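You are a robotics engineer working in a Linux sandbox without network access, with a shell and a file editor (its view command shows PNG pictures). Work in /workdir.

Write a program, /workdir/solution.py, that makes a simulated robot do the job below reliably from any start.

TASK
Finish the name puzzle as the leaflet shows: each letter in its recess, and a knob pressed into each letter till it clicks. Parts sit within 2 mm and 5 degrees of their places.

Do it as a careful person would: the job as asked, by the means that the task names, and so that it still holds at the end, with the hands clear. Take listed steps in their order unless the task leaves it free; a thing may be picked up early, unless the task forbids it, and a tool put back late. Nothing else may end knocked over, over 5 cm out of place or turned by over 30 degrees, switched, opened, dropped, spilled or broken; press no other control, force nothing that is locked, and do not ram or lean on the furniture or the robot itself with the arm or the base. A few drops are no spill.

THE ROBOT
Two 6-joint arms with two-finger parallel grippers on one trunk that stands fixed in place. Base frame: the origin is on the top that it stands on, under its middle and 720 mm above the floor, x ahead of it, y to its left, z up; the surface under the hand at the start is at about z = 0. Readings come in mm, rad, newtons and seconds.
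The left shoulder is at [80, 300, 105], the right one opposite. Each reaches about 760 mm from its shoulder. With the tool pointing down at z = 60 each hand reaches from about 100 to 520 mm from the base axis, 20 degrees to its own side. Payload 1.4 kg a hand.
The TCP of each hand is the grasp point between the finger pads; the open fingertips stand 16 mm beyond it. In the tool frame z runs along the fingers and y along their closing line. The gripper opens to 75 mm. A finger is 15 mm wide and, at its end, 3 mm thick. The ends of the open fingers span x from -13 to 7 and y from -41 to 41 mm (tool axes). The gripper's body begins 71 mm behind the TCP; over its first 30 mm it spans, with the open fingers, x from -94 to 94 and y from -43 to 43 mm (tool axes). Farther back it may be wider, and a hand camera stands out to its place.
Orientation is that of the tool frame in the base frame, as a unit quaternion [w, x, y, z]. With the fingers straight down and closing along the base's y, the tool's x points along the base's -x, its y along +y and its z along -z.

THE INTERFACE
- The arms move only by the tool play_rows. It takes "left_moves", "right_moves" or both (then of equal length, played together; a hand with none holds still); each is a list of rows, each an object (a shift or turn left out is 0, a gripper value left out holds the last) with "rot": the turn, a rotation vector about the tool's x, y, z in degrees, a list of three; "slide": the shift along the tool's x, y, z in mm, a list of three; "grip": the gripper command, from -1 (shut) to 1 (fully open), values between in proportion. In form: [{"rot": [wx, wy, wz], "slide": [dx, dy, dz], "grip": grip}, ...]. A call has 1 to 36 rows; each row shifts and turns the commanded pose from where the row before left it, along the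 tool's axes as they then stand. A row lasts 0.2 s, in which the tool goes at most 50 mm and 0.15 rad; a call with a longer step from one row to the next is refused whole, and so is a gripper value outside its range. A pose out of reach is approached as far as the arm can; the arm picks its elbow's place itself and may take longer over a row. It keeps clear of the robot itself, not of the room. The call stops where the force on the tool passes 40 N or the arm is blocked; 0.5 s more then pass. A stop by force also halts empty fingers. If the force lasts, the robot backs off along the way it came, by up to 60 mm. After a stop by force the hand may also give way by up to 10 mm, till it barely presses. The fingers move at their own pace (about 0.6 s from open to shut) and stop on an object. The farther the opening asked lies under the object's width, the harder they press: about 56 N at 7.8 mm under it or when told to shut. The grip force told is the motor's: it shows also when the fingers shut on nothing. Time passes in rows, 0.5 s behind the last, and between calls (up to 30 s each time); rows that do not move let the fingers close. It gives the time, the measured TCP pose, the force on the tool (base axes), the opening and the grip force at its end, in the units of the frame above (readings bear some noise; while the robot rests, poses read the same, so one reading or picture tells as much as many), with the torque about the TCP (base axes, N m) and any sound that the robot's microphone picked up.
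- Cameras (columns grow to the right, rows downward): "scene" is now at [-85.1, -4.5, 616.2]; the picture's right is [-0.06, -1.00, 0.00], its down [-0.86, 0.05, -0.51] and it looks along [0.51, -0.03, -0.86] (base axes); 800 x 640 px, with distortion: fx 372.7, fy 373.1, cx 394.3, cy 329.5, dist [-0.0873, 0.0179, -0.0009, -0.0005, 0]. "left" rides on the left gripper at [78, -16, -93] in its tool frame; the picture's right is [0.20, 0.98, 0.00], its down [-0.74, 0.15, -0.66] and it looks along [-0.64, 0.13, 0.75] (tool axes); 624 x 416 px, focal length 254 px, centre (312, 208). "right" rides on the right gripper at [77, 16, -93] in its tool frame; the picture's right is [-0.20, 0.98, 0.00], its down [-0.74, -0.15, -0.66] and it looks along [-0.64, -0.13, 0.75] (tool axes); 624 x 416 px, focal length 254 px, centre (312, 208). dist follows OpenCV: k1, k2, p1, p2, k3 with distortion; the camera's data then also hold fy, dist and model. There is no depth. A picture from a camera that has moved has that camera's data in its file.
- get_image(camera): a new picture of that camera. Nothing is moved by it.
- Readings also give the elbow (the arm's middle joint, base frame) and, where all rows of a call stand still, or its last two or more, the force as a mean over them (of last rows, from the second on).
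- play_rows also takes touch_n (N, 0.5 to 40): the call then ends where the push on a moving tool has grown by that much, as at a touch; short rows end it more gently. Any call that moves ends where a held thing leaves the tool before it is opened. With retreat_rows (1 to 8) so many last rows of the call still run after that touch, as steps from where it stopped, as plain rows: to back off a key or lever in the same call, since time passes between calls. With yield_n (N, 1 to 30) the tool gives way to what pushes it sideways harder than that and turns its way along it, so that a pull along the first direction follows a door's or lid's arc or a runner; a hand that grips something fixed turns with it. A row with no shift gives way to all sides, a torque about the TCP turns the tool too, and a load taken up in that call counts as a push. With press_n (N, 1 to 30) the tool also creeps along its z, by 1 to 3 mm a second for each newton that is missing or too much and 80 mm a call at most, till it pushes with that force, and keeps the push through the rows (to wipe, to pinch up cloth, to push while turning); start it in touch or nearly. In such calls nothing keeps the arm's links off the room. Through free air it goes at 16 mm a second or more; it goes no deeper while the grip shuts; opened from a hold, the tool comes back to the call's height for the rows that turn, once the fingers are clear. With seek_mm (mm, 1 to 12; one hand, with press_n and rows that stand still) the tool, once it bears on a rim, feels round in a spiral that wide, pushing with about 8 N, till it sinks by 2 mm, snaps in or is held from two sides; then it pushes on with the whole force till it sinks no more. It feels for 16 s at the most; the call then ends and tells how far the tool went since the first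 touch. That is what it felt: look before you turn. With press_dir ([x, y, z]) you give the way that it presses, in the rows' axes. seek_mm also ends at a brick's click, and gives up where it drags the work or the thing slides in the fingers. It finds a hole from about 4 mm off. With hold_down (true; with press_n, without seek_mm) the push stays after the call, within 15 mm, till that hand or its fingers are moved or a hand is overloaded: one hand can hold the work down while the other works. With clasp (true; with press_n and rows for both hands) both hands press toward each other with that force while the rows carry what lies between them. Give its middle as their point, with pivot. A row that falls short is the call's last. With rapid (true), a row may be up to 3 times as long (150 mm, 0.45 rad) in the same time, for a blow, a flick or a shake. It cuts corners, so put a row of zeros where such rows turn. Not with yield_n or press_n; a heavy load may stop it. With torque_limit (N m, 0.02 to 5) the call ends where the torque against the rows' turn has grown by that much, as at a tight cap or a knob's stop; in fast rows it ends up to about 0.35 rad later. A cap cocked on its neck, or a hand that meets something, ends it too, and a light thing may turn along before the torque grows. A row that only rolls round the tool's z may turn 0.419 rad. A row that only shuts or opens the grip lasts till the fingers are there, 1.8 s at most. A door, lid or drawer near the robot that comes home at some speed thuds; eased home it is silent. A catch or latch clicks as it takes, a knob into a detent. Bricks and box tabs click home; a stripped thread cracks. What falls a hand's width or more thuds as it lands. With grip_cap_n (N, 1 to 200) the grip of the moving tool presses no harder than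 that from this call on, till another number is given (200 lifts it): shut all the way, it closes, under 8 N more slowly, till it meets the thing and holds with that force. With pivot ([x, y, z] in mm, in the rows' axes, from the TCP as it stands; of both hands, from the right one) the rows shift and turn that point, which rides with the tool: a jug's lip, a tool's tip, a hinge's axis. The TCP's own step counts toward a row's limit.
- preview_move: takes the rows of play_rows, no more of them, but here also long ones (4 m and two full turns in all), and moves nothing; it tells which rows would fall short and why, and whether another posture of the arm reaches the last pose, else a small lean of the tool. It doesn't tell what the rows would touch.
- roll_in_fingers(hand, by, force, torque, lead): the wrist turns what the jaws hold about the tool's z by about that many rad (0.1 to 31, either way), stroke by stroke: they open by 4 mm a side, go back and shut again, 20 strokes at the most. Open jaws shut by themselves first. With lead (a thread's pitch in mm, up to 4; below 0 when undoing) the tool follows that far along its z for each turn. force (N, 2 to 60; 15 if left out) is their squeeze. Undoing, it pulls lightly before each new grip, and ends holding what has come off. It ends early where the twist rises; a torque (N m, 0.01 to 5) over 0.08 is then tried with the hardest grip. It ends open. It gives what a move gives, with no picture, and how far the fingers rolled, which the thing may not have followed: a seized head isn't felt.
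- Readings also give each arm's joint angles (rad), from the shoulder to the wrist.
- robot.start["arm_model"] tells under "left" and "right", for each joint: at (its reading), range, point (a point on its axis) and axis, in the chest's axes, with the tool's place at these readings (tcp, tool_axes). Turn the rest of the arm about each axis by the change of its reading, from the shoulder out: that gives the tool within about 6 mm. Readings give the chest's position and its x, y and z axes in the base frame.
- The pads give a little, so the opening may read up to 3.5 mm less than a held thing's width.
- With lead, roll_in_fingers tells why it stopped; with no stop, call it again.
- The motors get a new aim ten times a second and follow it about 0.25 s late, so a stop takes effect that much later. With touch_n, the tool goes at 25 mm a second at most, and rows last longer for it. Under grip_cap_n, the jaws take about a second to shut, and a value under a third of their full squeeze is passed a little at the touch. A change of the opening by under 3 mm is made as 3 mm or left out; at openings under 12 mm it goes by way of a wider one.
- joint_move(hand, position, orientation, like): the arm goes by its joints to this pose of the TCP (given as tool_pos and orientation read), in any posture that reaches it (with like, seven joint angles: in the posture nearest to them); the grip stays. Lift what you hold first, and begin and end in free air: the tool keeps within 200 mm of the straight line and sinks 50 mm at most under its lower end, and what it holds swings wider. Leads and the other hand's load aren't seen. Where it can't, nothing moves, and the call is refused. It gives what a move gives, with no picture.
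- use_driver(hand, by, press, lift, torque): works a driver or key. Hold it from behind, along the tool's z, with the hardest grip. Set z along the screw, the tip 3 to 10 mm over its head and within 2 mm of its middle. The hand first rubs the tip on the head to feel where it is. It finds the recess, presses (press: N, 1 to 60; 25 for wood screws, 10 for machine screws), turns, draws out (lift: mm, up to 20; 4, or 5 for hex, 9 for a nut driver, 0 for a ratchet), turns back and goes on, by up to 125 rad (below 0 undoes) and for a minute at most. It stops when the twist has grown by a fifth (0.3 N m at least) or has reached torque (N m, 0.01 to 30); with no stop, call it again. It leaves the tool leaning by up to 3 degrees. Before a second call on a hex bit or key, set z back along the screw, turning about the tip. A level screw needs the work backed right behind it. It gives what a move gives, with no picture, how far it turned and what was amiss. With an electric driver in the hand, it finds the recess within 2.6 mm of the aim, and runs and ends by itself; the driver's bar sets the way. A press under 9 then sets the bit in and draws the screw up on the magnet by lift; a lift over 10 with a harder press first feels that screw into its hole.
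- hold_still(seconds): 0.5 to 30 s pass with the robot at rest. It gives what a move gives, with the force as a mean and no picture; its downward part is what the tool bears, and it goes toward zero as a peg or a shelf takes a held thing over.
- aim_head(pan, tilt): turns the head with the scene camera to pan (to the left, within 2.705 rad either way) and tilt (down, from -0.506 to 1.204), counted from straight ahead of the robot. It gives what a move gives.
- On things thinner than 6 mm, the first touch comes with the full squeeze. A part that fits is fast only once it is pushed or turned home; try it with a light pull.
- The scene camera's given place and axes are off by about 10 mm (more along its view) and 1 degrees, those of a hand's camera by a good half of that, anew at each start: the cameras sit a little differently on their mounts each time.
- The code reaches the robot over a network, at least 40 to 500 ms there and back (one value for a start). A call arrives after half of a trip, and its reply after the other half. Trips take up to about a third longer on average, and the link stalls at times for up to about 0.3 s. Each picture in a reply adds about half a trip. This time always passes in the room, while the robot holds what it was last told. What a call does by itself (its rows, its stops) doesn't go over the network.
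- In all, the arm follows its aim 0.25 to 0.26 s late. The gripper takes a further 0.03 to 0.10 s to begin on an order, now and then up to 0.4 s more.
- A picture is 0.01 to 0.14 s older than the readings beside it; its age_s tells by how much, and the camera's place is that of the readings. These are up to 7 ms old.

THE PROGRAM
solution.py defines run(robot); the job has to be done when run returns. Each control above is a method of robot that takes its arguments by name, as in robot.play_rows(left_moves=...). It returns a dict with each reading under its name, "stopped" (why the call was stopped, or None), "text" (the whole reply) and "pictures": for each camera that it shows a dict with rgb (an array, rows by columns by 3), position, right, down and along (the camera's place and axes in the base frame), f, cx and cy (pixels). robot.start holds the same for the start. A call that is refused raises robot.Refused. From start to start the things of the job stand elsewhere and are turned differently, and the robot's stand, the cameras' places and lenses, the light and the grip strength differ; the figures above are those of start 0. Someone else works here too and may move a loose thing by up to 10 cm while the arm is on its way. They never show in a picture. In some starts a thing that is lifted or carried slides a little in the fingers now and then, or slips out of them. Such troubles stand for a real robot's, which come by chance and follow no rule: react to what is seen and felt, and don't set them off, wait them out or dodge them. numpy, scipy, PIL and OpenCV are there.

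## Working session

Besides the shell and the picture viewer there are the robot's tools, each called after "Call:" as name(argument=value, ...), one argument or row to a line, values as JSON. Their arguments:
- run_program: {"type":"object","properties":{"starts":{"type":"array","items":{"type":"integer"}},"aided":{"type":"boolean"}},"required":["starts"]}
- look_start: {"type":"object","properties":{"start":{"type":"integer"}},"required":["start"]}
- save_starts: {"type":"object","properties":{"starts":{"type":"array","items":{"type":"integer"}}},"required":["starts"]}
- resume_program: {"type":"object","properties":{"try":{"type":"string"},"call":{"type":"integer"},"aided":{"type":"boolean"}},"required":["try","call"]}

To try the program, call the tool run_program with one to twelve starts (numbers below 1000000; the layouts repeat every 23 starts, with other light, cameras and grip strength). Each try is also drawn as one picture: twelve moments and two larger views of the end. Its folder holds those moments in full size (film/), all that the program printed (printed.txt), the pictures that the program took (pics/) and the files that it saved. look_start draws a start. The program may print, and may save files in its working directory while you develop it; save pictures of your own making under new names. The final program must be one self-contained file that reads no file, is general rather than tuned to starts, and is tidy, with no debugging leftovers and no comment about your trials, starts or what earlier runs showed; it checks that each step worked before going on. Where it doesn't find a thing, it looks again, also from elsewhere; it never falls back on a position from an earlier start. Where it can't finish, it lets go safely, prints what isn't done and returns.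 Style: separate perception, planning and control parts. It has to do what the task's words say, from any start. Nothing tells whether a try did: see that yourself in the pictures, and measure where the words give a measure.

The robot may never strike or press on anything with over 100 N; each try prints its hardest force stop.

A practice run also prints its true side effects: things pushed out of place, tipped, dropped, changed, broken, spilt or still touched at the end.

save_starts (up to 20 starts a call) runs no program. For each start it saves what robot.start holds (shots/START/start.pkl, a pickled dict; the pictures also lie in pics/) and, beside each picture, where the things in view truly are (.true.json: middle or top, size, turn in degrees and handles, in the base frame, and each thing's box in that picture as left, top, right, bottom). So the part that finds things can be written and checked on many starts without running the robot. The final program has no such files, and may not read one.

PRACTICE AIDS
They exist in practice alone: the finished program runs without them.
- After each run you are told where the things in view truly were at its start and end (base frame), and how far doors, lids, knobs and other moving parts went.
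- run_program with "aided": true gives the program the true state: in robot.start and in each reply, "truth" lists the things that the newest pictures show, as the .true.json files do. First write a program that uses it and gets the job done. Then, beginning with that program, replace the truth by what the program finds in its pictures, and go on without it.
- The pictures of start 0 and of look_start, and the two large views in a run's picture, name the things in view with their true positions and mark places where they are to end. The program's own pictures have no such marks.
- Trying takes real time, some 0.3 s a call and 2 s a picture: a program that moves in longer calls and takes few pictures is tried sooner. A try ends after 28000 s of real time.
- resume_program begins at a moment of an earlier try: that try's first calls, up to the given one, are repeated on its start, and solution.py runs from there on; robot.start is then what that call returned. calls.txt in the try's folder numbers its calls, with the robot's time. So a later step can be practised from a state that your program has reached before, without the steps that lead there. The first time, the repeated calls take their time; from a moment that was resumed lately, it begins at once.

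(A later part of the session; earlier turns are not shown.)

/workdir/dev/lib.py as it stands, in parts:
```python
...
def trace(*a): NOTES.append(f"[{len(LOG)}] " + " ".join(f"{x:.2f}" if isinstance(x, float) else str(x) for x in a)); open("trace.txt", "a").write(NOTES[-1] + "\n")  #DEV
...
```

```bash
cd /workdir/dev/src; cat 50_planning.py
```

```text
# ======================================================================================
# Planning: free room and paths
# ======================================================================================


RANDOM = np.random.default_rng(0)


class Obstacles:
    """Distances to the things on the table, which are kept as outlines with a height each."""
    CORNER = np.array([-120.0, -820.0])
    SHAPE = (1900, 660)

    def __init__(self, workplace, without=()):
        self.workplace = workplace
        layers = {}

        def add(outline, top):
            fill(layers.setdefault(top, np.ones(self.SHAPE, np.uint8)), outline - self.CORNER, 0)
        add(workplace.on_table(BASE_OUTLINE), BASE_TOP)
        add(workplace.on_table(STOPS_OUTLINE), STOP_TOP)
        for stand in STAND_PLACES:
            add(workplace.on_table(stand + STAND_OUTLINE), STOP_TOP)
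        for part in workplace.parts:
            for outline, _, top in [] if part in without else part.solids():
                add(outline, 3.0 * np.ceil(top / 3 - 0.2))
        for outline in workplace.clutter:
            add(outline, 45.0)
            add(outline.mean(0) + 0.75 * (outline - outline.mean(0)), 115.0)
        add(48 * circle(24), 700.0)
        for hand in HANDS:
            add(arm_foot(hand)[:2] + 52 * circle(24), 160.0)
        self.layers = {top: cv2.distanceTransform(free, cv2.DIST_L2, 5) for top, free in layers.items()}

    def to_things(self, points):
        cells = np.clip(np.nan_to_num(points[..., :2] - self.CORNER + 0.5), 0, np.array(self.SHAPE[::-1]) - 1).astype(int)
        gaps = []
        for top, distances in self.layers.items():
            beside, above = distances[cells[..., 1], cells[..., 0]], points[..., 2] - top
            gaps.append(np.where(beside > 0, np.hypot(beside, np.maximum(above, 0)), above))
        return np.min(gaps, axis=0)

    def to_floor(self, points):
        return points[..., 2] - np.minimum(self.workplace.floor(points, 2.0), BOARD_TOP)

    def to_shelf(self, points):
        back, z = carry(invert(self.workplace.base), points)[..., 1] - SHELF_FRONT, points[..., 2]
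        level = np.maximum(np.maximum(SHELF_UNDERSIDE - z, z - SHELF_TOP), 0)
        leaflet = (z - SHELF_TOP) * np.sin(LEAFLET_LEAN) - back * np.cos(LEAFLET_LEAN)
        return np.minimum(np.hypot(np.maximum(-back, 0), level), np.where(z > SHELF_TOP, leaflet, np.inf))

    def room(self, poses, balls):
        """The least distance of balls that ride on poses to anything."""
        points = carry(poses, balls[:, :3])
        gaps = np.minimum(np.minimum(self.to_things(points), self.to_floor(points)), self.to_shelf(points))
        return (gaps - balls[:, 3]).min(axis=-1)

    def room_of_arm(self, chain, joints, opening):
        """The room of the arm and of the hand, without its fingertips."""
        upper, fore, wrist, tool = chain.links(joints)
        hand_balls = np.vstack([body_balls(chain.hand), *finger_balls(opening).reshape(2, -1, 4)[:, -6:]])
        limb = carry(invert(upper) @ tool, hand_balls[:, :3])
        to_limb = np.hypot(length(limb[..., :2]), np.maximum(limb[..., 2] - UPPER_ARM, 0)) - hand_balls[:, 3] - 42
        return np.min([self.room(tool, hand_balls), self.room(wrist, WRIST_BALLS), self.room(fore, FOREARM_BALLS[1:]),
                       to_limb.min(axis=-1)], axis=0)

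    def room_of_all(self, chain, joints, opening, load=NO_LOAD):
        """The room of the arm, its fingers, and the balls that cover its load."""
        balls = np.vstack([finger_balls(opening), load])
        return np.minimum(self.room_of_arm(chain, joints, opening), self.room(chain.tool(joints), balls))


def joint_line(start, end, step):
    count = max(1, int(np.ceil(np.abs(end - start).max() / step)))
    return np.linspace(start, end, count + 1)


def joint_distance(start, end):
    return length((end - start) * [1.0, 1.0, 1.0, 0.6, 0.6, 0.35])


def plan_path(start, goal, room, margin):
    """Joint waypoints from start to goal with a margin of room, less only near the ends; or None."""
    at_ends = room(np.array([start, goal]))

    def advance(a, b):
        """The free part of the line from a to b."""
        line = joint_line(a, b, 0.02)
        allowed = np.minimum(at_ends[0] + 40 * joint_distance(line, start), at_ends[1] + 40 * joint_distance(line, goal))
        blocked = room(line) < np.minimum(margin, allowed - 1.5)
        return line[:max(1, blocked.argmax() - 3)] if blocked.any() else line

    def is_free(a, b):
        return np.array_equal(advance(a, b)[-1], b)

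    def grow(tree, target):
        """Add a branch toward a target to a tree, which is a list of paths from its root."""
        path = min(tree, key=lambda path: joint_distance(path[-1], target))
        line = advance(path[-1], target)
        if len(line) > 1:
            tree.append(path + [line[-1]])
            return tree[-1]
        return None

    def shortened(path):
        for _ in range(60):
            if len(path) > 2:
                first, last = np.sort(RANDOM.choice(len(path) - 1, 2, replace=False))
                a, b = (path[k] + RANDOM.uniform() * (path[k + 1] - path[k]) for k in (first, last))
                for trial in ([], [a], [b], [a, b]):
                    trial = [path[first], *trial, path[last + 1]]
                    if len(trial) <= last - first + 2 and all(map(is_free, trial, trial[1:])):
                        path = path[:first] + trial + path[last + 2:]
                        break
        return path
    if is_free(start, goal):
        return [start, goal]
    trees = [[start]], [[goal]]
    for attempt in range(700):
        spread = RANDOM.uniform(0.05, 0.25 + attempt / 500) * np.array([0.6, 1, 1, 1, 0.7, 0.5])
        target = start + RANDOM.uniform(-0.1, 1.1) * (goal - start) + spread * RANDOM.normal(size=6)
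        branch = grow(trees[attempt % 2], np.clip(target, JOINT_LOW + 0.08, JOINT_HIGH - 0.08))
        other = branch and grow(trees[1 - attempt % 2], branch[-1])
        if other and np.array_equal(other[-1], branch[-1]):
            path = branch + other[-2::-1]
            return shortened(path[::-1] if attempt % 2 else path)
    return None


# ======================================================================================
# Planning: viewpoints
# ======================================================================================


def viewpoints(arm, aims, distances, obstacles, margin, count):
    """Joints and camera poses from which a hand's camera looks down at one of some points."""
    chain, mount = arm.chain, arm.camera_on_tool
    tools = (turn(Z, RANDOM.uniform(-np.pi, np.pi, count)) @ FINGERS_DOWN
             @ turn(Y, RANDOM.uniform(-20 * DEG, 35 * DEG, count)) @ turn(X, RANDOM.uniform(-25 * DEG, 25 * DEG, count)))
    cameras = tools @ mount
    sights = cameras[:, :3, :3] @ unit(np.array([0.0, -0.33, 1.0]))
    cameras[:, :3, 3] = aims[RANDOM.integers(len(aims), size=count)] - sights * RANDOM.uniform(*distances, (count, 1))
    joints = chain.joints_for(cameras @ invert(mount))
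    keep = (joint_room(joints) > 0.1) & (sights[:, 2] < -0.6)
    joints, cameras = joints[keep], cameras[keep]
    keep = obstacles.room_of_all(chain, joints, FULL_OPENING) > margin
    return joints[keep], cameras[keep]


def coverage(lens, cameras, points, farthest):
    """Which points each camera would see, from near enough and steeply enough."""
    local = carry(invert(cameras), points)
    steep = place(cameras)[:, 2:] - points[:, 2] > 0.6 * length(local)
    return lens.shows(lens.project(local), 25) & (length(local) < farthest) & steep


def calibration_views(arm, obstacles, count):
    """Joints from which a hand sees much of the base, in postures that differ widely."""
    marks = carry(obstacles.workplace.base, [(u, v, 0) for u in np.linspace(-150, 150, 16) for v in (-28, 28)])
    joints, cameras = viewpoints(arm, marks, (170, 330), obstacles, 32, 4000)
    seen = coverage(arm.lens, cameras, marks, 380).sum(1)
    joints, seen = joints[seen >= 0.7 * seen.max(initial=1)], seen[seen >= 0.7 * seen.max(initial=1)]
    if not len(joints):
        return []
    chosen = [joints[seen.argmax()]]
    while len(chosen) < count:
        chosen.append(joints[np.min([joint_distance(joints, other) for other in chosen], axis=0).argmax()])
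    tour = [chosen.pop(0)]
    while chosen:
        tour.append(chosen.pop(int(joint_distance(np.array(chosen), tour[-1]).argmin())))
    return tour


def close_view(arms, part, obstacles, used):
    """The first of some arms that can see a part from near by, and not from a place already used, with its joints; or None."""
    points = part.middle + 1.5 * (carry(part.pose, part.shell) - part.middle)
    for farthest, arm in itertools.product((220, 330), arms):
        joints, cameras = viewpoints(arm, part.middle[None], (140, farthest), obstacles, 16, 2500)
        keep = coverage(arm.lens, cameras, points, farthest + 70).all(axis=1)
        sights = place(cameras) - part.middle
        costs = length(sights) / 100 - 3 * unit(sights)[:, 2] + 0.5 * np.abs(joints[:, 5])
        costs += sum(3 * np.exp(-length(place(cameras) - eye) / 50) for eye in used)
        if keep.any():
            return arm, joints[keep][costs[keep].argmin()]
    return None


def survey_cells(workplace, margin):
    """Points that cover the board, and the table within a margin of it."""
    (left, near), (right, far) = BOARD_OUTLINE[0] - margin, BOARD_OUTLINE[2] + [margin, 10]
    cells = carry(workplace.base, [(u, v, -6) for u in np.arange(left, right + 1, 20) for v in np.arange(far, near - 1, -20)])
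    return cells[np.all([length(cells - arm_foot(hand)) > 85 for hand in HANDS], axis=0) & (length(cells) > 85)]


def survey_views(arms, cells, obstacles):
    """Few views that show all the cells: each is an arm, its joints, and the middle of the cells that it adds."""
    options, seen = [], []
    for arm in arms:
        joints, cameras = viewpoints(arm, cells, (170, 290), obstacles, 20, 6000)
        options += [(arm, posture) for posture in joints]
        seen.append(coverage(arm.lens, cameras, cells, 310))
    seen, chosen = np.vstack(seen), []
    while seen.sum(1).max(initial=0) > 1:
        best = seen.sum(1).argmax()
        chosen.append((*options[best], cells[seen[best]].mean(axis=0)))
        cells, seen = cells[~seen[best]], seen[:, ~seen[best]]
    return chosen


def parking_joints(hand):
    """A posture out of the way, with the hand high and turned off to its own side."""
    return np.array([SIDE[hand] * 1.45, -0.25, 1.55, 1.2, 0.0, 0.0])
```

```bash
cd /workdir/dev/src; cat 55_moves.py
```

```text
# ======================================================================================
# Planning: grasps, and moves from one place to another
# ======================================================================================

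# Where a letter can be pinched: middle, direction of the closing line in degrees, width, and a cost.
PINCHES = {
    "H": [(0, 0, 0, 46, 0), (0, 16, 0, 46, 0.5), (0, -16, 0, 46, 0.5), (15.5, 0, 90, 56, 0.7), (-15.5, 0, 90, 56, 0.7)],
    "A": [(-2.2, -20.8, 16.9, 49.8, 0.6), (2.2, -20.8, -16.9, 49.8, 0.6), (9.8, 0, 90, 56, 0.6), (-9.8, 0, 90, 56, 0.6)],
    "Z": [(0, 0, 90, 56, 0), (12, 0, 90, 56, 0.5), (-12, 0, 90, 56, 0.5), (0, 21, 0, 44, 0.9), (0, -21, 0, 44, 0.9)],
    "E": [(-2, 0, 90, 56, 0), (11, 0, 90, 56, 0.6), (-13, 0, 90, 56, 0.5), (-3, 0, 0, 36, 0.4),
          (0, 21.4, 0, 42, 0.9), (0, -21.4, 0, 42, 0.9)],
    "L": [(-12, 0, 0, 16, 0.3), (-12, 16, 0, 16, 1.0), (-12, 0, 90, 56, 0.2), (0, -20.4, 0, 40, 0.6),
          (10, -20.4, 90, 15.2, 1.1)]}
PINCH_DEPTH = 7.5
HOVER = 30.0


@dataclass(eq=False)
class Grasp:
    """A tool pose in a part's frame; the fingers come and go with a gap on each side."""
    tool: np.ndarray
    width: float
    gap: float
    cost: float
    exact: bool = True  # false where it will only do for laying the part down again


@dataclass
class Move:
    """One arm takes a part and brings it to its final place, or to one for a new grasp."""
    arm: object
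    grasp: Grasp
    goal: np.ndarray  # a letter's pose at the end
    final: bool
    cost: float


def letter_grasps(name):
    grasps = []
    for (x, y, direction, width, cost), flip, skew, tilt in itertools.product(
            PINCHES[name], (0, 180), (0, -12, 12), np.arange(-48, 37, 6) * DEG):
        tips = shift([x, y, LETTER_THICKNESS - PINCH_DEPTH + 6 * abs(np.sin(tilt))])
        tool = tips @ turn(Z, (direction + flip + skew - 90) * DEG) @ FINGERS_DOWN @ turn(Y, tilt) @ shift([-1.2, 0, -FINGER_END])
        grasps += [Grasp(tool, width, gap + 2 * bool(skew), cost + 5 * (tilt - 0.2) ** 2 + 1.5 * bool(skew) + extra,
                         exact=not skew and tilt > -15 * DEG) for gap, extra in ((7.5, 0), (4.0, 0.6))]
    return grasps


def posture_costs(chain, tools, openings, obstacles, rise):
    """How awkward tool poses are, when they are reached from a height above; inf where impossible."""
    joints = chain.joints_for(np.array([tools, raised(tools, rise / 2), raised(tools, rise)]))
    slack = joint_room(joints).min(axis=0)
    costs = np.full(len(tools), np.inf)
    for opening in np.unique(openings):
        chosen = (slack > 0.04) & (openings == opening)
        if chosen.any():
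            arm_room = obstacles.room_of_arm(chain, joints[:, chosen], opening).min(axis=0)
            finger_room = obstacles.room(tools[chosen], finger_balls(opening))
            cost = np.exp(-slack[chosen] / 0.12) + 3 * np.exp(-arm_room / 8) + 2 * np.exp(-finger_room / 2)
            costs[chosen] = np.where((arm_room > 4) & (finger_room > 1), cost, np.inf)
    return costs


def strain(arm, point):
    """The cost of fine work far from an arm's foot, where the arm gives most."""
    return max(length((point - arm_foot(arm.hand))[:2]) - 380, 0) ** 2 / 50 ** 2


def grasp_costs(chain, grasps, pose, obstacles, gap=None, rise=HOVER):
    """The costs of holding a part at a pose with each of some grasps."""
    openings = np.array([grasp.width + 2 * (gap or grasp.gap) for grasp in grasps])
    return posture_costs(chain, pose @ np.array([grasp.tool for grasp in grasps]), openings, obstacles, rise)


def free_spots(obstacles, radius):
    """Places on the board where a part can be laid down, those between the arms first."""
    grid = carry(obstacles.workplace.base, [(u, v, BOARD_TOP - BASE_TOP) for u in np.arange(-380, 381, 20)
                                            for v in np.arange(radius - 136, 30, 10)])
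    spots = grid[obstacles.to_things(grid) > radius + 5]
    awkward = np.max([length(spots - arm_foot(hand)) for hand in HANDS], axis=0) - np.minimum(obstacles.to_things(spots), 70)
    chosen = []
    for spot in spots[np.argsort(awkward)]:
        if len(chosen) < 8 and all(length(spot - other) > 38 for other in chosen):
            chosen.append(spot)
    return chosen


def best_of(grasps, costs, count):
    order = [k for k in np.argsort(costs)[:count] if np.isfinite(costs[k])]
    return [grasps[k] for k in order], costs[order]


def letter_pick_cost(arm, letter, obstacles):
    grasps = letter_grasps(letter.name)
    return (grasp_costs(arm.chain, grasps, letter.pose, obstacles) + [grasp.cost for grasp in grasps]).min()


def plan_letter(letter, arms, obstacles):
    """The possible moves of a letter: into its recess, or to a spot from where that can be done."""
    grasps = letter_grasps(letter.name)
    own = np.array([grasp.cost for grasp in grasps])
    inexact = np.array([0 if grasp.exact else np.inf for grasp in grasps])
    seats = [seat_pose(obstacles.workplace.base, letter.name) @ turn(Z, angle) for angle in (0, np.pi)[:1 + (letter.name in "HZ")]]
    picks = {arm: own + grasp_costs(arm.chain, grasps, letter.pose, obstacles) for arm in arms}
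    moves, endings = [], []
    for arm, seat in itertools.product(arms, seats):
        setting = own + inexact + grasp_costs(arm.chain, grasps, seat, obstacles, gap=3.0) + strain(arm, place(seat))
        moves += [Move(arm, grasp, seat, True, cost) for grasp, cost in zip(grasps, picks[arm] + setting)]
        endings.append((arm, *best_of(grasps, setting, 12)))
    if min(move.cost for move in moves) > 5:
        starts = [(arm, *best_of(grasps, picks[arm], 6)) for arm in arms]
        for spot, angle in itertools.product(free_spots(obstacles, 36), np.arange(0, 360, 45) * DEG):
            relay = shift(spot) @ turn(Z, angle)
            onward = min([(costs + grasp_costs(arm.chain, options, relay, obstacles)).min()
                          for arm, options, costs in endings if options], default=np.inf)
            for arm, options, costs in starts:
                if options and np.isfinite(onward):
                    costs = costs + grasp_costs(arm.chain, options, relay, obstacles, gap=3.0) + onward + 3
                    moves += [Move(arm, grasp, relay, False, cost) for grasp, cost in zip(options, costs)]
    return [move for move in moves if np.isfinite(move.cost)]


# A knob is taken by its head.  If it was lying, it is then swung into line with the fingers:
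# in a light grip, its tip is pushed against one of the stops around the base.
GOOD_SWING = 8 * DEG
SWING_SLACK = 10 * DEG
GOOD_HOLD = shift([0, 0, 11.5]) @ turn(Y, GOOD_SWING)
AT_FINGERTIPS = shift([1.2, 0, FINGER_END - KNOB_PROFILE[0, 0]])
LOW_HOVER = 20.0


def is_in_line(held):
    return abs(swing_of(held) - GOOD_SWING) < SWING_SLACK


def attitudes(yaws, tilts, leans):
    """Tool attitudes: fingers down, turned, tilted about their closing line and leant along it."""
    yaw, tilt, lean = np.reshape(np.meshgrid(yaws, tilts, leans), (3, -1))
    return turn(Z, yaw) @ FINGERS_DOWN @ turn(X, lean) @ turn(Y, tilt)


def fingertips(opening):
    """The corners of the fingers' ends, in the tool frame."""
    corners = np.array([(x, y, FINGER_END) for x in (-4.8, 7.2) for y in (0, 2.6)])
    return np.vstack([finger_points(corners, side, opening) for side in (-1, 1)])


def knob_grasps(knob, workplace):
    """Ways to take a knob by its head, with the fingers as far down as the floor lets them."""
    head, axis = place(knob.pose), knob.pose[:3, 2]
    if axis[2] < -0.8:
        turns = attitudes(np.arange(0, 360, 15) * DEG, np.arange(-18, 1, 6) * DEG, np.array([0, -15, 15]) * DEG)
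    else:
        yaws = np.arctan2(axis[1], axis[0]) + np.add.outer([0, 180], [0, -14, 14]).ravel() * DEG
        turns = attitudes(yaws, np.arange(-40, 25, 8) * DEG, np.array([0, -10, 10, -18, 18, -25, 25, -31, 31]) * DEG)
    tools = shift(head) @ turns @ shift(-np.outer(1.2 - 8 * turns[:, 2, 0], X) - FINGER_END * Z)

    def depths(opening):
        tips = carry(tools, fingertips(opening))
        return np.minimum((tips[..., 2] - workplace.floor(tips, 1.5)).min(axis=1) / -tools[:, 2, 2], HEAD_RADIUS)
    shut, grasps = depths(2 * HEAD_RADIUS), []
    pegs = np.swapaxes(turns[:, :3, :3], 1, 2) @ axis
    costs = (3 * (1 + turns[:, 2, 2]) + 5 * np.abs(pegs[:, 1]) + 0.25 * np.maximum(5.5 - shut, 0) ** 2
             + np.abs(np.arctan2(pegs[:, 0], pegs[:, 2]) - GOOD_SWING))
    for gap, extra in ((7.0, 0), (3.5, 0.8)):
        depth = np.minimum(depths(2 * (HEAD_RADIUS + gap)), shut)
        for k in np.flatnonzero((depth > -0.2) & (shut > 2) & (np.abs(pegs[:, 1]) < 0.3)):
            tool = invert(knob.pose) @ tools[k] @ shift(depth[k] * Z)
            grasps.append(Grasp(tool, 2 * HEAD_RADIUS, gap, costs[k] + extra + 0.3 * (shut[k] - depth[k]), shut[k] > 2.8))
    return grasps


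def knob_picks(arm, knob, obstacles, count):
    """An arm's best grasps of a knob, and their costs."""
    grasps = knob_grasps(knob, obstacles.workplace)
    if not grasps:
        return [], np.zeros(0)
    costs = grasp_costs(arm.chain, grasps, raised(knob.pose, 2.5), obstacles, rise=LOW_HOVER)
    return best_of(grasps, costs + [grasp.cost for grasp in grasps], count)


def knob_pick_cost(arm, knob, obstacles):
    return knob_picks(arm, knob, obstacles, 1)[1].min(initial=np.inf)


def stop_faces(base):
    """Frames on the stops' outer faces, a little over the board, with x into the stop."""
    (end, side), height = STOPS_OUTLINE[2], BOARD_TOP + 3.5 - BASE_TOP
    faces = [(-end, v, 0) for v in (-22, 0, 22)] + [(u, -side, 90) for u in range(-140, 141, 20)]
    return np.array([base @ turn(Z, half) @ shift([u, v, height]) @ turn(Z, angle * DEG)
                     for u, v, angle in faces for half in (0, np.pi)])


def pivot_path(face, held, lean, shares):
    """Tool poses that swing a held knob upright about its tip, from a lean toward a face's x."""
    excess = swing_of(held) - GOOD_SWING
    leans = np.clip(excess, -lean, lean) * (1 - shares)
    tips = shift(np.outer(1.2 * np.abs(np.sin(leans)) - 2.7, X)) @ turn(Z, np.pi * (excess > 0)) @ FINGERS_DOWN
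    return face @ (tips @ turn(Y, leans) @ shift(-KNOB_TIP * Z) @ turn(Y, excess * (shares - 1) - GOOD_SWING) @ shift(-place(held)))


def plan_pivot(arm, held, obstacles):
    """The best way to swing a held knob: its cost, the face, and the lean to begin with."""
    best = (np.inf, None, None)
    faces = stop_faces(obstacles.workplace.base)
    faces = faces[obstacles.to_things(carry(faces, [(-16, 0, -3), (-28, 0, -3)])).min(axis=1) > 12]
    strains = np.array([strain(arm, spot) / 2 for spot in place(faces)])
    for lean, skew in itertools.product(np.array([46, 53, 60, 66]) * DEG, np.array([0, -25, 25]) * DEG):
        tools = pivot_path((faces @ turn(Z, skew))[:, None], held, lean, np.array([0, 0.5, 1])).reshape(-1, 4, 4)
        costs = posture_costs(arm.chain, tools, np.full(len(tools), 13.0), obstacles, 14).reshape(-1, 3).mean(axis=1)
        costs += strains + abs(skew) + ((lean - 46 * DEG) / (13 * DEG)) ** 2
        if costs.min(initial=np.inf) < best[0]:
            best = (costs.min(), faces[costs.argmin()] @ turn(Z, skew), lean)
    return best


def plan_insertion(arm, held, mouth, obstacles):
    """The cost of the best tool pose that has a held knob pressed into a hole, and that pose."""
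    tools = standing_knob(mouth @ turn(Z, np.arange(0, 360, 10) * DEG)) @ invert(held)
    costs = posture_costs(arm.chain, tools, np.full(len(tools), 26.0), obstacles, HOVER) + strain(arm, place(mouth))
    return costs.min(), tools[costs.argmin()]


def plan_knob(knob, mouth, arms, obstacles, count):
    """The best few moves of a knob for each arm: on to a hole, or to a spot for a better grasp."""
    endings = {arm: plan_insertion(arm, GOOD_HOLD, mouth, obstacles)[0] for arm in arms}
    relay, moves = 6 + min(endings.values()), []
    for arm in arms:
        for grasp, cost in zip(*knob_picks(arm, knob, obstacles, count)):
            held = invert(grasp.tool)
            onward = endings[arm] if grasp.exact else np.inf
            if onward < relay and not is_in_line(held):
                onward += plan_pivot(arm, held, obstacles)[0] + 1.5 * (swing_of(held) < 0)
            moves.append(Move(arm, grasp, None, onward < relay, cost + min(onward, relay)))
    return moves


def plan_laying(arm, obstacles):
    """The tool pose at which a held part lies on the board at a free spot; or None."""
    if isinstance(arm.part, Knob):
        tilt = np.copysign(np.pi / 2 - KNOB_DROOP, swing_of(arm.held)) - swing_of(arm.held)
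    else:
        tilt = -swing_of(arm.held @ FINGERS_DOWN)
    turns = attitudes(np.arange(0, 360, 30) * DEG, [tilt, np.clip(tilt, -25 * DEG, 20 * DEG)], [0])
    shell = carry(arm.held, arm.part.shell)
    lowest = carry(turns, np.vstack([shell, fingertips(arm.opening)]))[..., 2].min(axis=1)
    turns = shift(-at_height(carry(turns, shell.mean(axis=0)), lowest)) @ turns
    askew = np.abs(np.arcsin(turns[:, 2, 0]) + tilt)
    best = (np.inf, None)
    for rank, spot in enumerate(free_spots(obstacles, 34)):
        tools = shift(spot) @ turns
        costs = posture_costs(arm.chain, raised(tools, 3), np.full(len(tools), arm.opening + 10), obstacles, HOVER)
        costs += 8 * askew + 0.3 * rank + RANDOM.uniform(0, 0.5)
        best = min(best, (costs.min(), tools[costs.argmin()]), key=lambda option: option[0])
    return best[1]


def plan_push(part, arms, obstacles, pick_cost):
    """For a part that can't be taken as it lies: an arm, and where its shut fingers begin and end a push; or None."""
    floor = obstacles.workplace.floor
    balls, radii = carry(part.pose, part.balls[:, :3]), part.balls[:, 3]
    centre = np.average(balls, axis=0, weights=radii ** 3)
    turns = attitudes(np.arange(0, 360, 15) * DEG, np.array([0, -15, -30]) * DEG, np.array([0, -20, 20, -32, 32, -42, 42]) * DEG)
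    best = (np.inf, None)
    for way in at_height(circle(12), 0):
        in_lane = np.abs((balls - centre) @ np.cross(Z, way)) < radii + 6
        touch = centre - way * (3 + ((centre - balls) @ way + radii)[in_lane].max())
        for distance in (14, 28, 50):
            passing = at_height(balls, part.middle[2]) + np.multiply.outer(np.linspace(0.4, 1, 4) * distance, way)[:, None]
            if (obstacles.to_things(passing) < radii - 2).any() or floor(passing).max() > floor(balls).max():
                break
            pushed = replace(part, pose=shift(distance * way + (floor(centre + distance * way) - floor(centre)) * Z) @ part.pose)
            onward = min(pick_cost(arm, pushed, obstacles) for arm in arms) + distance / 25 + RANDOM.uniform(0, 0.5)
            if onward >= best[0]:
                continue
            stroke = touch + np.outer([-7, distance / 2, distance], way)
            tools = shift(stroke[:, None]) @ turns @ shift([-1.2, 0, -FINGER_END])
            tips = carry(tools, fingertips(0))
            tools = shift(np.outer((floor(tips, 1.5) - tips[..., 2]).max(axis=(0, 2)) + 2, Z)) @ tools
            for arm in arms:
                costs = posture_costs(arm.chain, tools.reshape(-1, 4, 4), np.zeros(3 * len(turns)), obstacles, LOW_HOVER)
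                costs = costs.reshape(3, -1).mean(axis=0) + 3 * (1 + turns[:, 2, 2]) + 2 * np.abs(turns[:, :3, 0] @ way) + onward
                if costs.min() < best[0]:
                    best = (costs.min(), (arm, *tools[[0, 2], costs.argmin()]))
    return best[1]
```

```bash
cd /workdir/runs; cat > /workdir/dev/tr.sh <<'EOF'
#!/bin/bash
# tr.sh rundir [from] [to] : short trace
awk -v a=${2:-0} -v b=${3:-9999} '/^\[[0-9]+\]/{k=substr($1,2)+0; if(k>=a&&k<=b)print}' /workdir/runs/$1/trace.txt | grep -v "      lower\|      guide\|      press\|   base \|checkpoint\|       held\|       seat\|       again" | sed 's/  */ /g' | cut -c1-150
EOF
chmod +x /workdir/dev/tr.sh; /workdir/dev/tr.sh 023_start6
```

```text
[2] calibrated left 7 [288.39 147.96 18. ] -90.43 0.39
[2] calibrated right 7 [288.82 150.62 18. ] -90.19 0.37
[2] letter H [ 156.88 -115.01 7.41] -127.99 [ 0.76 -1.21] 0.87 128
[2] letter A [ 169.04 -243.81 5.59] 102.50 [0.2 0.41] 0.95 124
[2] letter E [ 363.53 -217.91 7. ] 30.57 [-0.95 0.02] 0.95 174
[2] letter L [343.55 468.22 6.09] 15.83 [1.48 0.77] 0.74 101
[4] letter H [ 156.91 -115.57 6.98] -127.56 [-0.09 0.63] 1.00 160
[4] knob 0.89 [ 232.92 -102.55 11.65] [ 0.99 -0.07 -0.12] 0
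[5] stands [0. 0. 0. 0.09 0.06]
[6] knob 0.82 [ 234.24 -104.78 11.65] [ 0.99 -0.06 -0.12] 1
[6] knob 0.78 [ 289.77 -169.75 11.65] [ 0.21 -0.97 -0.12] 0
[7] stands [0.14 0. 0. 0. 0. ]
[8] letter L [340.44 467.4 5.22] 15.81 [-1.67 -3.62] 1.00 113
[8] stands [0.32 0. 0.63 0. 0. ]
[8] knob 0.63 [328.59 526.45 22.59] [ 0. 0.01 -1. ] 0
[9] letter Z [144.08 592.26 6.61] 178.78 [-0.21 7.13] 0.99 170
[9] stands [0.46 0.19 0.77 0. 0. ]
[9] knob 0.77 [329.05 527.95 22.63] [ 0. 0. -1.] 1
[9] knob 0.68 [249.46 620.06 5.65] [ 0.88 0.46 -0.12] 0
[9] knob 0.55 [110.84 353.53 5.65] [-0.23 0.97 -0.12] 0
[9] searched 3 ['H', 'A', 'Z', 'E', 'L'] [(0.89, array([ 233., -103., 12.])), (0.78, array([ 290., -170., 12.])), (0.77, array([329., 528., 23.])), (0
[9] ===== do_letter H 176.50
[10] letter H [ 156.42 -118.77 7.49] -127.64 [0.22 1.08] 0.96 125
[10] knob 0.53 [ 233.43 -104.19 11.65] [ 0.99 -0.07 -0.12] 1
[10] move left True 2.04 46 7.50 -6.00
[11] hover [-1.09 -0.63 1.44 -0.97 -0.47 -0.28] 0.86 138
[11] grip 44.90 46
[13] aim [-1.29 -1.02 33.92] depth 0.00
[13] left 0.16
[14] aim [ 0.84 -0.85 3.73] depth -1.19
[14] in -3.94 1
[15] recess H 0.90 115 [ 0.5 -1.97 1.41 -1.37 0.16 0.17] 2.13 misfit 1.79
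[15] ===== do_letter A 270.10
[16] letter A [ 168.99 -245.56 7.4 ] 102.82 [-0.02 -0.55] 0.92 83
[16] stands [0. 0. 0. 0.11 0. ]
[16] move right False 5.15 49.80 7.50 12.00
[17] hover [-0.06 1.45 -0.14 0.16 -0.12 -0.1 ] 0.89 81
[17] grip 48.40 49.80
[18] laid 0.98 [170. -32.4 30.19]
[18] ===== do_letter A 331.70
[19] letter A [187.9 -50.56 6.81] -134.63 [ 0.36 -1.09] 0.96 88
[19] knob 0.88 [ 232.74 -108.27 11.65] [ 0.99 -0. -0.12] 1
[19] move left True 1.84 56 7.50 12.00
[20] hover [-2.03 -0.75 0.19 0.13 -0.27 0.12] 0.98 120
[20] grip 55.00 56
[22] aim [ 0.88 0.76 34.75] depth 0.00
[22] left 0.38
[23] aim [-0.44 1.31 1.59] depth -1.56
[23] left -1.62
[24] aim [0.88 0.19 3.38] depth -1.45
[24] in -3.81 2
[25] recess A 0.99 91 [ 0.8 0.28 1.4 -3.19 -3.43 0.55] 4.46 misfit 2.70
[25] ===== do_letter Z 446.60
[26] letter Z [140.61 591.49 6.05] 179.19 [-0.17 7.33] 0.90 156
[26] SETBACK the Z can neither be taken nor pushed
[26] ===== do_letter Z 454.50
[27] letter Z [141.02 591. 5.78] -0.79 [ 0.52 -6.24] 0.92 118
[27] SETBACK the Z can neither be taken nor pushed
[27] ===== do_letter Z 466.90
[28] letter Z [141.8 592.96 4.53] 179.43 [0.27 6.64] 0.99 157
[28] SETBACK the Z can neither be taken nor pushed
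[28] ===== do_letter Z 475.30
[29] letter Z [141.73 590.72 5.8 ] -0.67 [-0.9 -7.22] 0.89 147
[29] SETBACK the Z can neither be taken nor pushed
[29] ===== do_letter Z 484.90
[30] letter Z [142.08 590.8 4.91] -0.88 [ 1.43 -6.9 ] 0.99 118
[30] SETBACK the Z can neither be taken nor pushed
[30] ===== do_letter Z 495.00
[31] letter Z [143.12 593.32 3.66] 179.29 [0.47 6.58] 0.97 151
[31] stands [0.2 0.11 0.54 0. 0. ]
[31] knob 0.54 [329.53 527.5 22.56] [ 0. 0. -1.] 1
[31] knob 0.40 [248.89 617.98 5.65] [ 0.88 0.47 -0.12] 1
[31] SETBACK the Z can neither be taken nor pushed
[31] ===== do_letter Z 502.90
[32] letter Z [142. 591.04 5.52] 178.83 [-0.48 6.82] 0.91 149
[32] stands [0.39 0.18 0.69 0. 0. ]
[32] knob 0.69 [328.19 525.47 22.87] [-0. 0. -1.] 1
[32] SETBACK the Z can neither be taken nor pushed
[32] ===== do_letter Z 511.70
[33] letter Z [141.53 591.16 5.84] -0.73 [ 0.12 -6.52] 0.94 137
[33] SETBACK the Z can neither be taken nor pushed
[33] ===== do_letter Z 523.30
[34] letter Z [142.31 592.22 4.08] 179.43 [0.28 6.72] 0.99 146
[34] knob 0.71 [248.01 617.94 5.65] [ 0.85 0.51 -0.12] 1
[34] SETBACK the Z can neither be taken nor pushed
[34] ===== do_letter Z 532.00
[35] letter Z [141.55 591.56 4.79] -1.15 [-0.25 -6.84] 0.92 150
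[35] stands [0.42 0.15 0. 0. 0. ]
[35] SETBACK the Z can neither be taken nor pushed
[35] ===== do_letter E 539.60
[36] letter E [ 343.32 -145.86 6.7 ] 30.06 [-0.23 1.04] 0.85 146
[36] stands [0. 0. 0. 0.24 0. ]
[36] knob 0.85 [ 291.7 -165.56 11.65] [ 0.14 -0.98 -0.12] 1
[37] letter E [ 342.58 -147.36 7.89] 29.68 [-0.75 0.11] 0.81 120
[37] stands [0. 0. 0. 0.14 0. ]
[37] knob 0.87 [ 290.77 -167.99 11.65] [ 0.15 -0.98 -0.12] 1
[37] move right False 5.02 36 7.50 18.00
[38] hover [ 0.65 0.15 -0.85 0.53 0.43 0.1 ] 0.90 131
[38] grip 40.60 36
[38] SETBACK the fingers did not get hold of the E
[38] ===== do_letter E 580.40
[39] letter E [ 341.05 -149.51 7.76] 32.65 [ 0.61 -0.27] 0.94 166
[39] stands [0. 0. 0. 0. 0.27]
[39] knob 0.90 [ 293.58 -166.63 11.65] [ 0.15 -0.98 -0.12] 1
[39] knob 0.75 [ 235.08 -106.07 11.65] [ 0.99 -0.02 -0.12] 1
[39] move right False 4.68 36 7.50 18.00
[40] hover [-1.43 1.17 -0.97 1.11 1.18 0.21] 0.91 132
[40] grip 40.20 36
[40] SETBACK the fingers did not get hold of the E
[40] ===== do_letter E 607.80
[41] letter E [ 336.19 -150.96 8.14] 36.13 [0.77 8.55] 0.72 98
[41] stands [0. 0. 0. 0.17 0. ]
[41] knob 0.77 [ 290.17 -167.66 11.65] [ 0.15 -0.98 -0.12] 1
[41] move right False 5.38 36 7.50 24.00
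[42] hover [ 1.42 0.34 -0.56 1.57 0.99 0.92] 0.65 86
[42] grip 34.70 36
[43] laid 3.06 [193.43 -50.4 31.92]
[43] ===== do_letter E 650.60
[44] letter E [187.04 -50.57 7.59] -134.48 [0.26 0.86] 0.87 132
[44] knob 0.85 [ 233.6 -108.01 11.65] [ 0.99 -0.01 -0.12] 1
[44] move left True 0.73 56 7.50 6.00
[45] hover [-2.2 -0.66 1.01 -0. 0.12 0.16] 0.88 150
[45] grip 55.00 56
[47] aim [-0.14 0.99 33.16] depth 0.00
[47] left 0.72
[48] aim [-1.19 -0.19 3.16] depth -0.83
[48] in -4.14 1
[49] recess E 0.92 117 [-1.6 -0.72 0.73 -0.52 1.94 0.07] 1.68 misfit 1.70
[49] ===== do_letter L 746.30
[50] letter L [340.36 469.25 7.57] 17.34 [0.27 0.83] 1.00 90
[50] stands [0. 0.23 0.74 0. 0. ]
[50] knob 0.74 [328.36 527.96 22.52] [ 0.01 0. -1. ] 1
[50] move left False 5.48 16 7.50 18.00
[51] hover [-1.19 -1.46 0.27 -0.88 1.58 0.43] 0.98 87
[51] grip 14.80 16
[52] laid 1.33 [193.3 2.57 32.41]
[52] ===== do_letter L 804.50
[53] letter L [186.66 -12.95 7.39] -90.20 [ 0.34 -0.9 ] 1.00 116
[53] move left True 1.19 56 7.50 6.00
[54] hover [-2.3 0.59 0.27 0.46 0.32 -0.17] 0.98 115
[54] grip 55.40 56
[56] aim [ 0.41 -2.78 34.08] depth 0.00
[56] left -1.54
[57] aim [-0.42 0.67 3.32] depth 1.70
[57] left -2.08
[58] aim [-0.49 0.61 2.9 ] depth 1.90
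[58] in -3.60 2
[59] recess L 0.91 82 [-0.36 0.36 0.29 0.37 1.82 0.98] 1.10 misfit 1.23
[59] ===== do_knob H 951.70
[60] stands [0.32 0.21 0.62 0. 0. ]
[60] knob 0.62 [328.61 526.17 22.67] [-0. -0. -1.] 0
[60] move left True 0.56 7.00 12.00 [-11.91 0. ] [2.86 0. 9.5 ]
[61] hover [ 2.12 0.24 0.01 -0.4 1.65 0. ]
[61] touch -0.69 0.00
[61] grip 11.30 13.00
[61] expected [2.61 0. 8.75] 12.03
[62] held knob [3.13 0.23 8.92] 12.76 1.04 11.30
[63] held knob [3.17 0.38 8.9 ] 13.37 -0.40 11.30
[63] letter [ 0.15 -1.46 -0.2 -0.1 0.31 0.35] 0.89 105
[63] aim [ 0.82 1.37 21.67] depth 0.00
[64] held knob [3.1 0.16 9.02] 12.72 0.50 11.30
[64] letter [-0.75 -1.08 0.04 -0.12 0.16 0.38] 0.84 97
[64] aim [-1.28 -1.48 11.25] depth 0.00
[64] in -5.04 0
[64] HEARD snap
[64] ===== do_knob A 1050.00
[65] knob 0.92 [ 233.27 -106.32 11.65] [ 0.99 -0.01 -0.12] 0
[65] knob 0.91 [ 291.84 -166.68 11.65] [ 0.15 -0.98 -0.12] 1
[65] move left True 2.10 7.00 67.00 [15.79 0. ] [-1.01 -0. 10.33]
[66] hover [ 0.15 0.66 -1.09 0.61 0.55 0.01]
[66] touch 3.00 5.00
[66] grip 11.70 13.00
[66] expected [-0.17 0. 10.35] 66.91
[67] held knob [ 0.52 0.12 11.03] 72.99 -2.41 11.70
[67] pivot [-181. -22. -8.5] 46.00
[68] held knob [ 0.1 0.09 11.65] 71.76 -1.13 11.70
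[69] held knob [-1.09 -0.15 11.87] 8.27 0.39 11.70
[70] held knob [-1.37 -0.2 12.18] 8.49 0.47 11.70
[70] letter [-0.83 -0.42 0.04 -0.05 0.17 -0.48] 0.90 79
[70] aim [ 0.81 -0.47 19.75] depth 0.00
[71] held knob [-1.55 -0.23 12.48] 8.34 0.74 11.70
[71] letter [-1.5 -0.73 0.09 -0.01 0.14 -0.5 ] 0.86 70
[71] aim [ 0.54 -0.43 11.45] depth 0.00
[71] in -4.25 0
[71] HEARD snap
[71] ===== do_knob E 1194.20
[72] knob 0.90 [ 290.59 -167.18 11.65] [ 0.15 -0.98 -0.12] 0
[72] move left True 3.65 7.00 -59.00 [-23.3 -0. ] [ 4.45 0. 10.11]
[73] hover [-0.45 1.84 3.44 0.09 -0.57 0. ]
[73] touch 3.81 5.00
[73] grip 11.30 13.00
[73] expected [9.51 0. 7.79] -58.90
[74] held knob [6.22 1.21 6.98] -7.47 2.86 11.30
[74] pivot [ 80. -52. -8.5] 46.00
[75] held knob [7.42 1.1 6.67] -11.67 1.16 11.30
[75] STOPPED time_s: 1285.1
[75] SETBACK the left arm was stopped: stopped in row 1 (left hand): the held thing left the tool; the commanded pose is now the measured one
[75] ===== do_knob E 1290.30
[76] knob 0.86 [227.84 69.37 11.65] [ 0.99 -0.08 -0.12] 0
[76] move left True 2.27 7.00 59.00 [23.3 -0. ] [-2.05 -0. 10.11]
[77] hover [-0.01 -0.72 -0.07 1.42 -0.68 0.02]
[77] touch 1.80 5.00
[77] grip 12.10 13.00
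[77] expected [-2.87 0. 9.65] 58.27
[78] held knob [-3.07 0.27 9.64] 39.47 1.95 12.10
[78] pivot [-181. -22. -8.5] 46.00
[79] held knob [-3.24 0.4 9.61] 44.93 1.33 12.10
[80] held knob [-3.18 -0.12 10.17] 76.81 -0.56 11.70
[80] pivot [181. -22. -8.5] 46.00
[81] held knob [-3.57 0.04 10.67] 74.06 -0.48 11.70
[82] held knob [-5.06 -0.2 10.66] -2.30 -0.44 11.70
[82] pivot [ 0. -52. -8.5] 46.00
[83] held knob [-4.94 0.04 10.66] -3.12 -0.40 11.70
[84] held knob [-4.95 -0.25 10.89] 6.63 0.44 11.70
[85] held knob [-5.07 -0.22 11.05] 6.60 0.34 11.70
[85] letter [0.71 0.22 1.08 0.05 0.21 0.57] 0.87 90
[85] aim [ 0.02 -0.25 20.86] depth 0.00
[86] held knob [-5.89 0.77 10.53] 10.07 -2.83 11.70
[86] letter [0.86 0.15 0.87 0.08 0.19 0.69] 0.84 80
[86] aim [-0.46 0.47 12.45] depth 0.00
[86] in -4.86 0
[86] HEARD snap
[86] ===== do_knob L 1468.60
[87] knob 0.66 [249.46 617.71 5.65] [ 0.87 0.48 -0.12] 0
[87] move left True 3.86 7.00 -59.00 [-23.3 0. ] [ 4.45 0. 10.11]
[88] hover [-0.34 0.23 2.64 -1.87 0.4 -0.02]
[88] touch 1.94 5.00
[88] grip 11.70 13.00
[88] expected [7.7 0. 8.75] -58.78
[89] held knob [8.99 0.46 8.85] -23.28 4.94 11.70
[89] pivot [120. -52. -8.5] 46.00
[90] held knob [9.33 0.07 8.89] -29.34 2.34 11.70
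[91] held knob [8.66 0.57 8.46] 10.85 -6.59 11.30
[92] held knob [9.28 0.48 8.64] -24.25 4.52 11.30
[92] letter [1.39 0.75 0.38 0. 0.12 0.24] 0.86 61
[92] SETBACK the knob has swung in the fingers
[92] laid -4.58 [185.66 30.35 33.41]
[92] ===== do_knob L 1575.20
[93] knob 0.87 [188.66 29.63 11.65] [ 0.47 -0.87 -0.12] 0
[93] move right True 2.91 7.00 67.00 [15.79 0. ] [-1.01 -0. 10.33]
[94] hover [-0.16 -3.34 1.27 -0.23 0.51 -0. ]
[94] touch 2.32 5.00
[94] grip 11.30 13.00
[94] expected [ 0.07 0. 10.59] 67.45
[95] held knob [ 1.65 0.01 10.97] 58.94 -1.35 11.30
[95] pivot [140. -52. -8.5] 46.00
[96] held knob [ 1.69 -0.12 11.88] 78.70 1.39 11.30
[97] held knob [-0.42 0.1 11.82] -5.15 1.05 11.30
[97] pivot [181. -22. -8.5] 46.00
[98] held knob [-0.12 -0.02 11.73] -7.33 2.07 11.30
[99] held knob [-0.26 -0.16 11.98] 7.64 0.91 11.30
[100] held knob [-0.39 -0.09 11.86] 4.10 1.19 11.30
[100] letter [-0.45 -0.67 -0.25 -0.03 -0.07 0.33] 0.99 70
[100] aim [-5.14 3.17 23.21] depth 0.00
[101] held knob [-0.1 0.12 12.05] 4.12 -0.65 11.30
[101] letter [ 1.12 1.09 -0.38 -0.04 -0.08 0.14] 0.97 63
[101] aim [-1.04 0.64 12.16] depth 0.00
[101] in -4.31 0
[101] HEARD snap
[102] recess H 1.00 74 [-0.96 0.15 -0.36 -0.11 -0. 0.08] -0.31 misfit 1.41
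[102] recess A 1.00 20 [ 0.55 -0.5 -0.03 -0.05 0.06 0.18] 0.02 misfit 1.24
[102] recess E 0.00 0 [ 0. -0. 0. -0. 0. 0.] 0.00 misfit 0.00
[102] recess L 0.00 0 [ 0. 0. 0. -0. -0. 0.] 0.00 misfit 0.00
[103] recess A 0.95 78 [ 0.94 -0.17 0.88 -1.18 -1.68 0.5 ] 2.21 misfit 1.43
[103] recess E 0.00 0 [ 0. 0. -0. -0. 0. -0.] 0.00 misfit 0.00
[103] recess L 0.00 0 [0. 0. 0. 0. 0. 0.] 0.00 misfit 0.00
[104] recess E 0.89 113 [-0.21 -0.89 0.42 -1.15 -0.39 0.45] 1.12 misfit 1.36
[104] recess L 0.94 58 [ 0.6 0.57 -0.71 -0.16 0.93 0.49] -0.32 misfit 1.46
```

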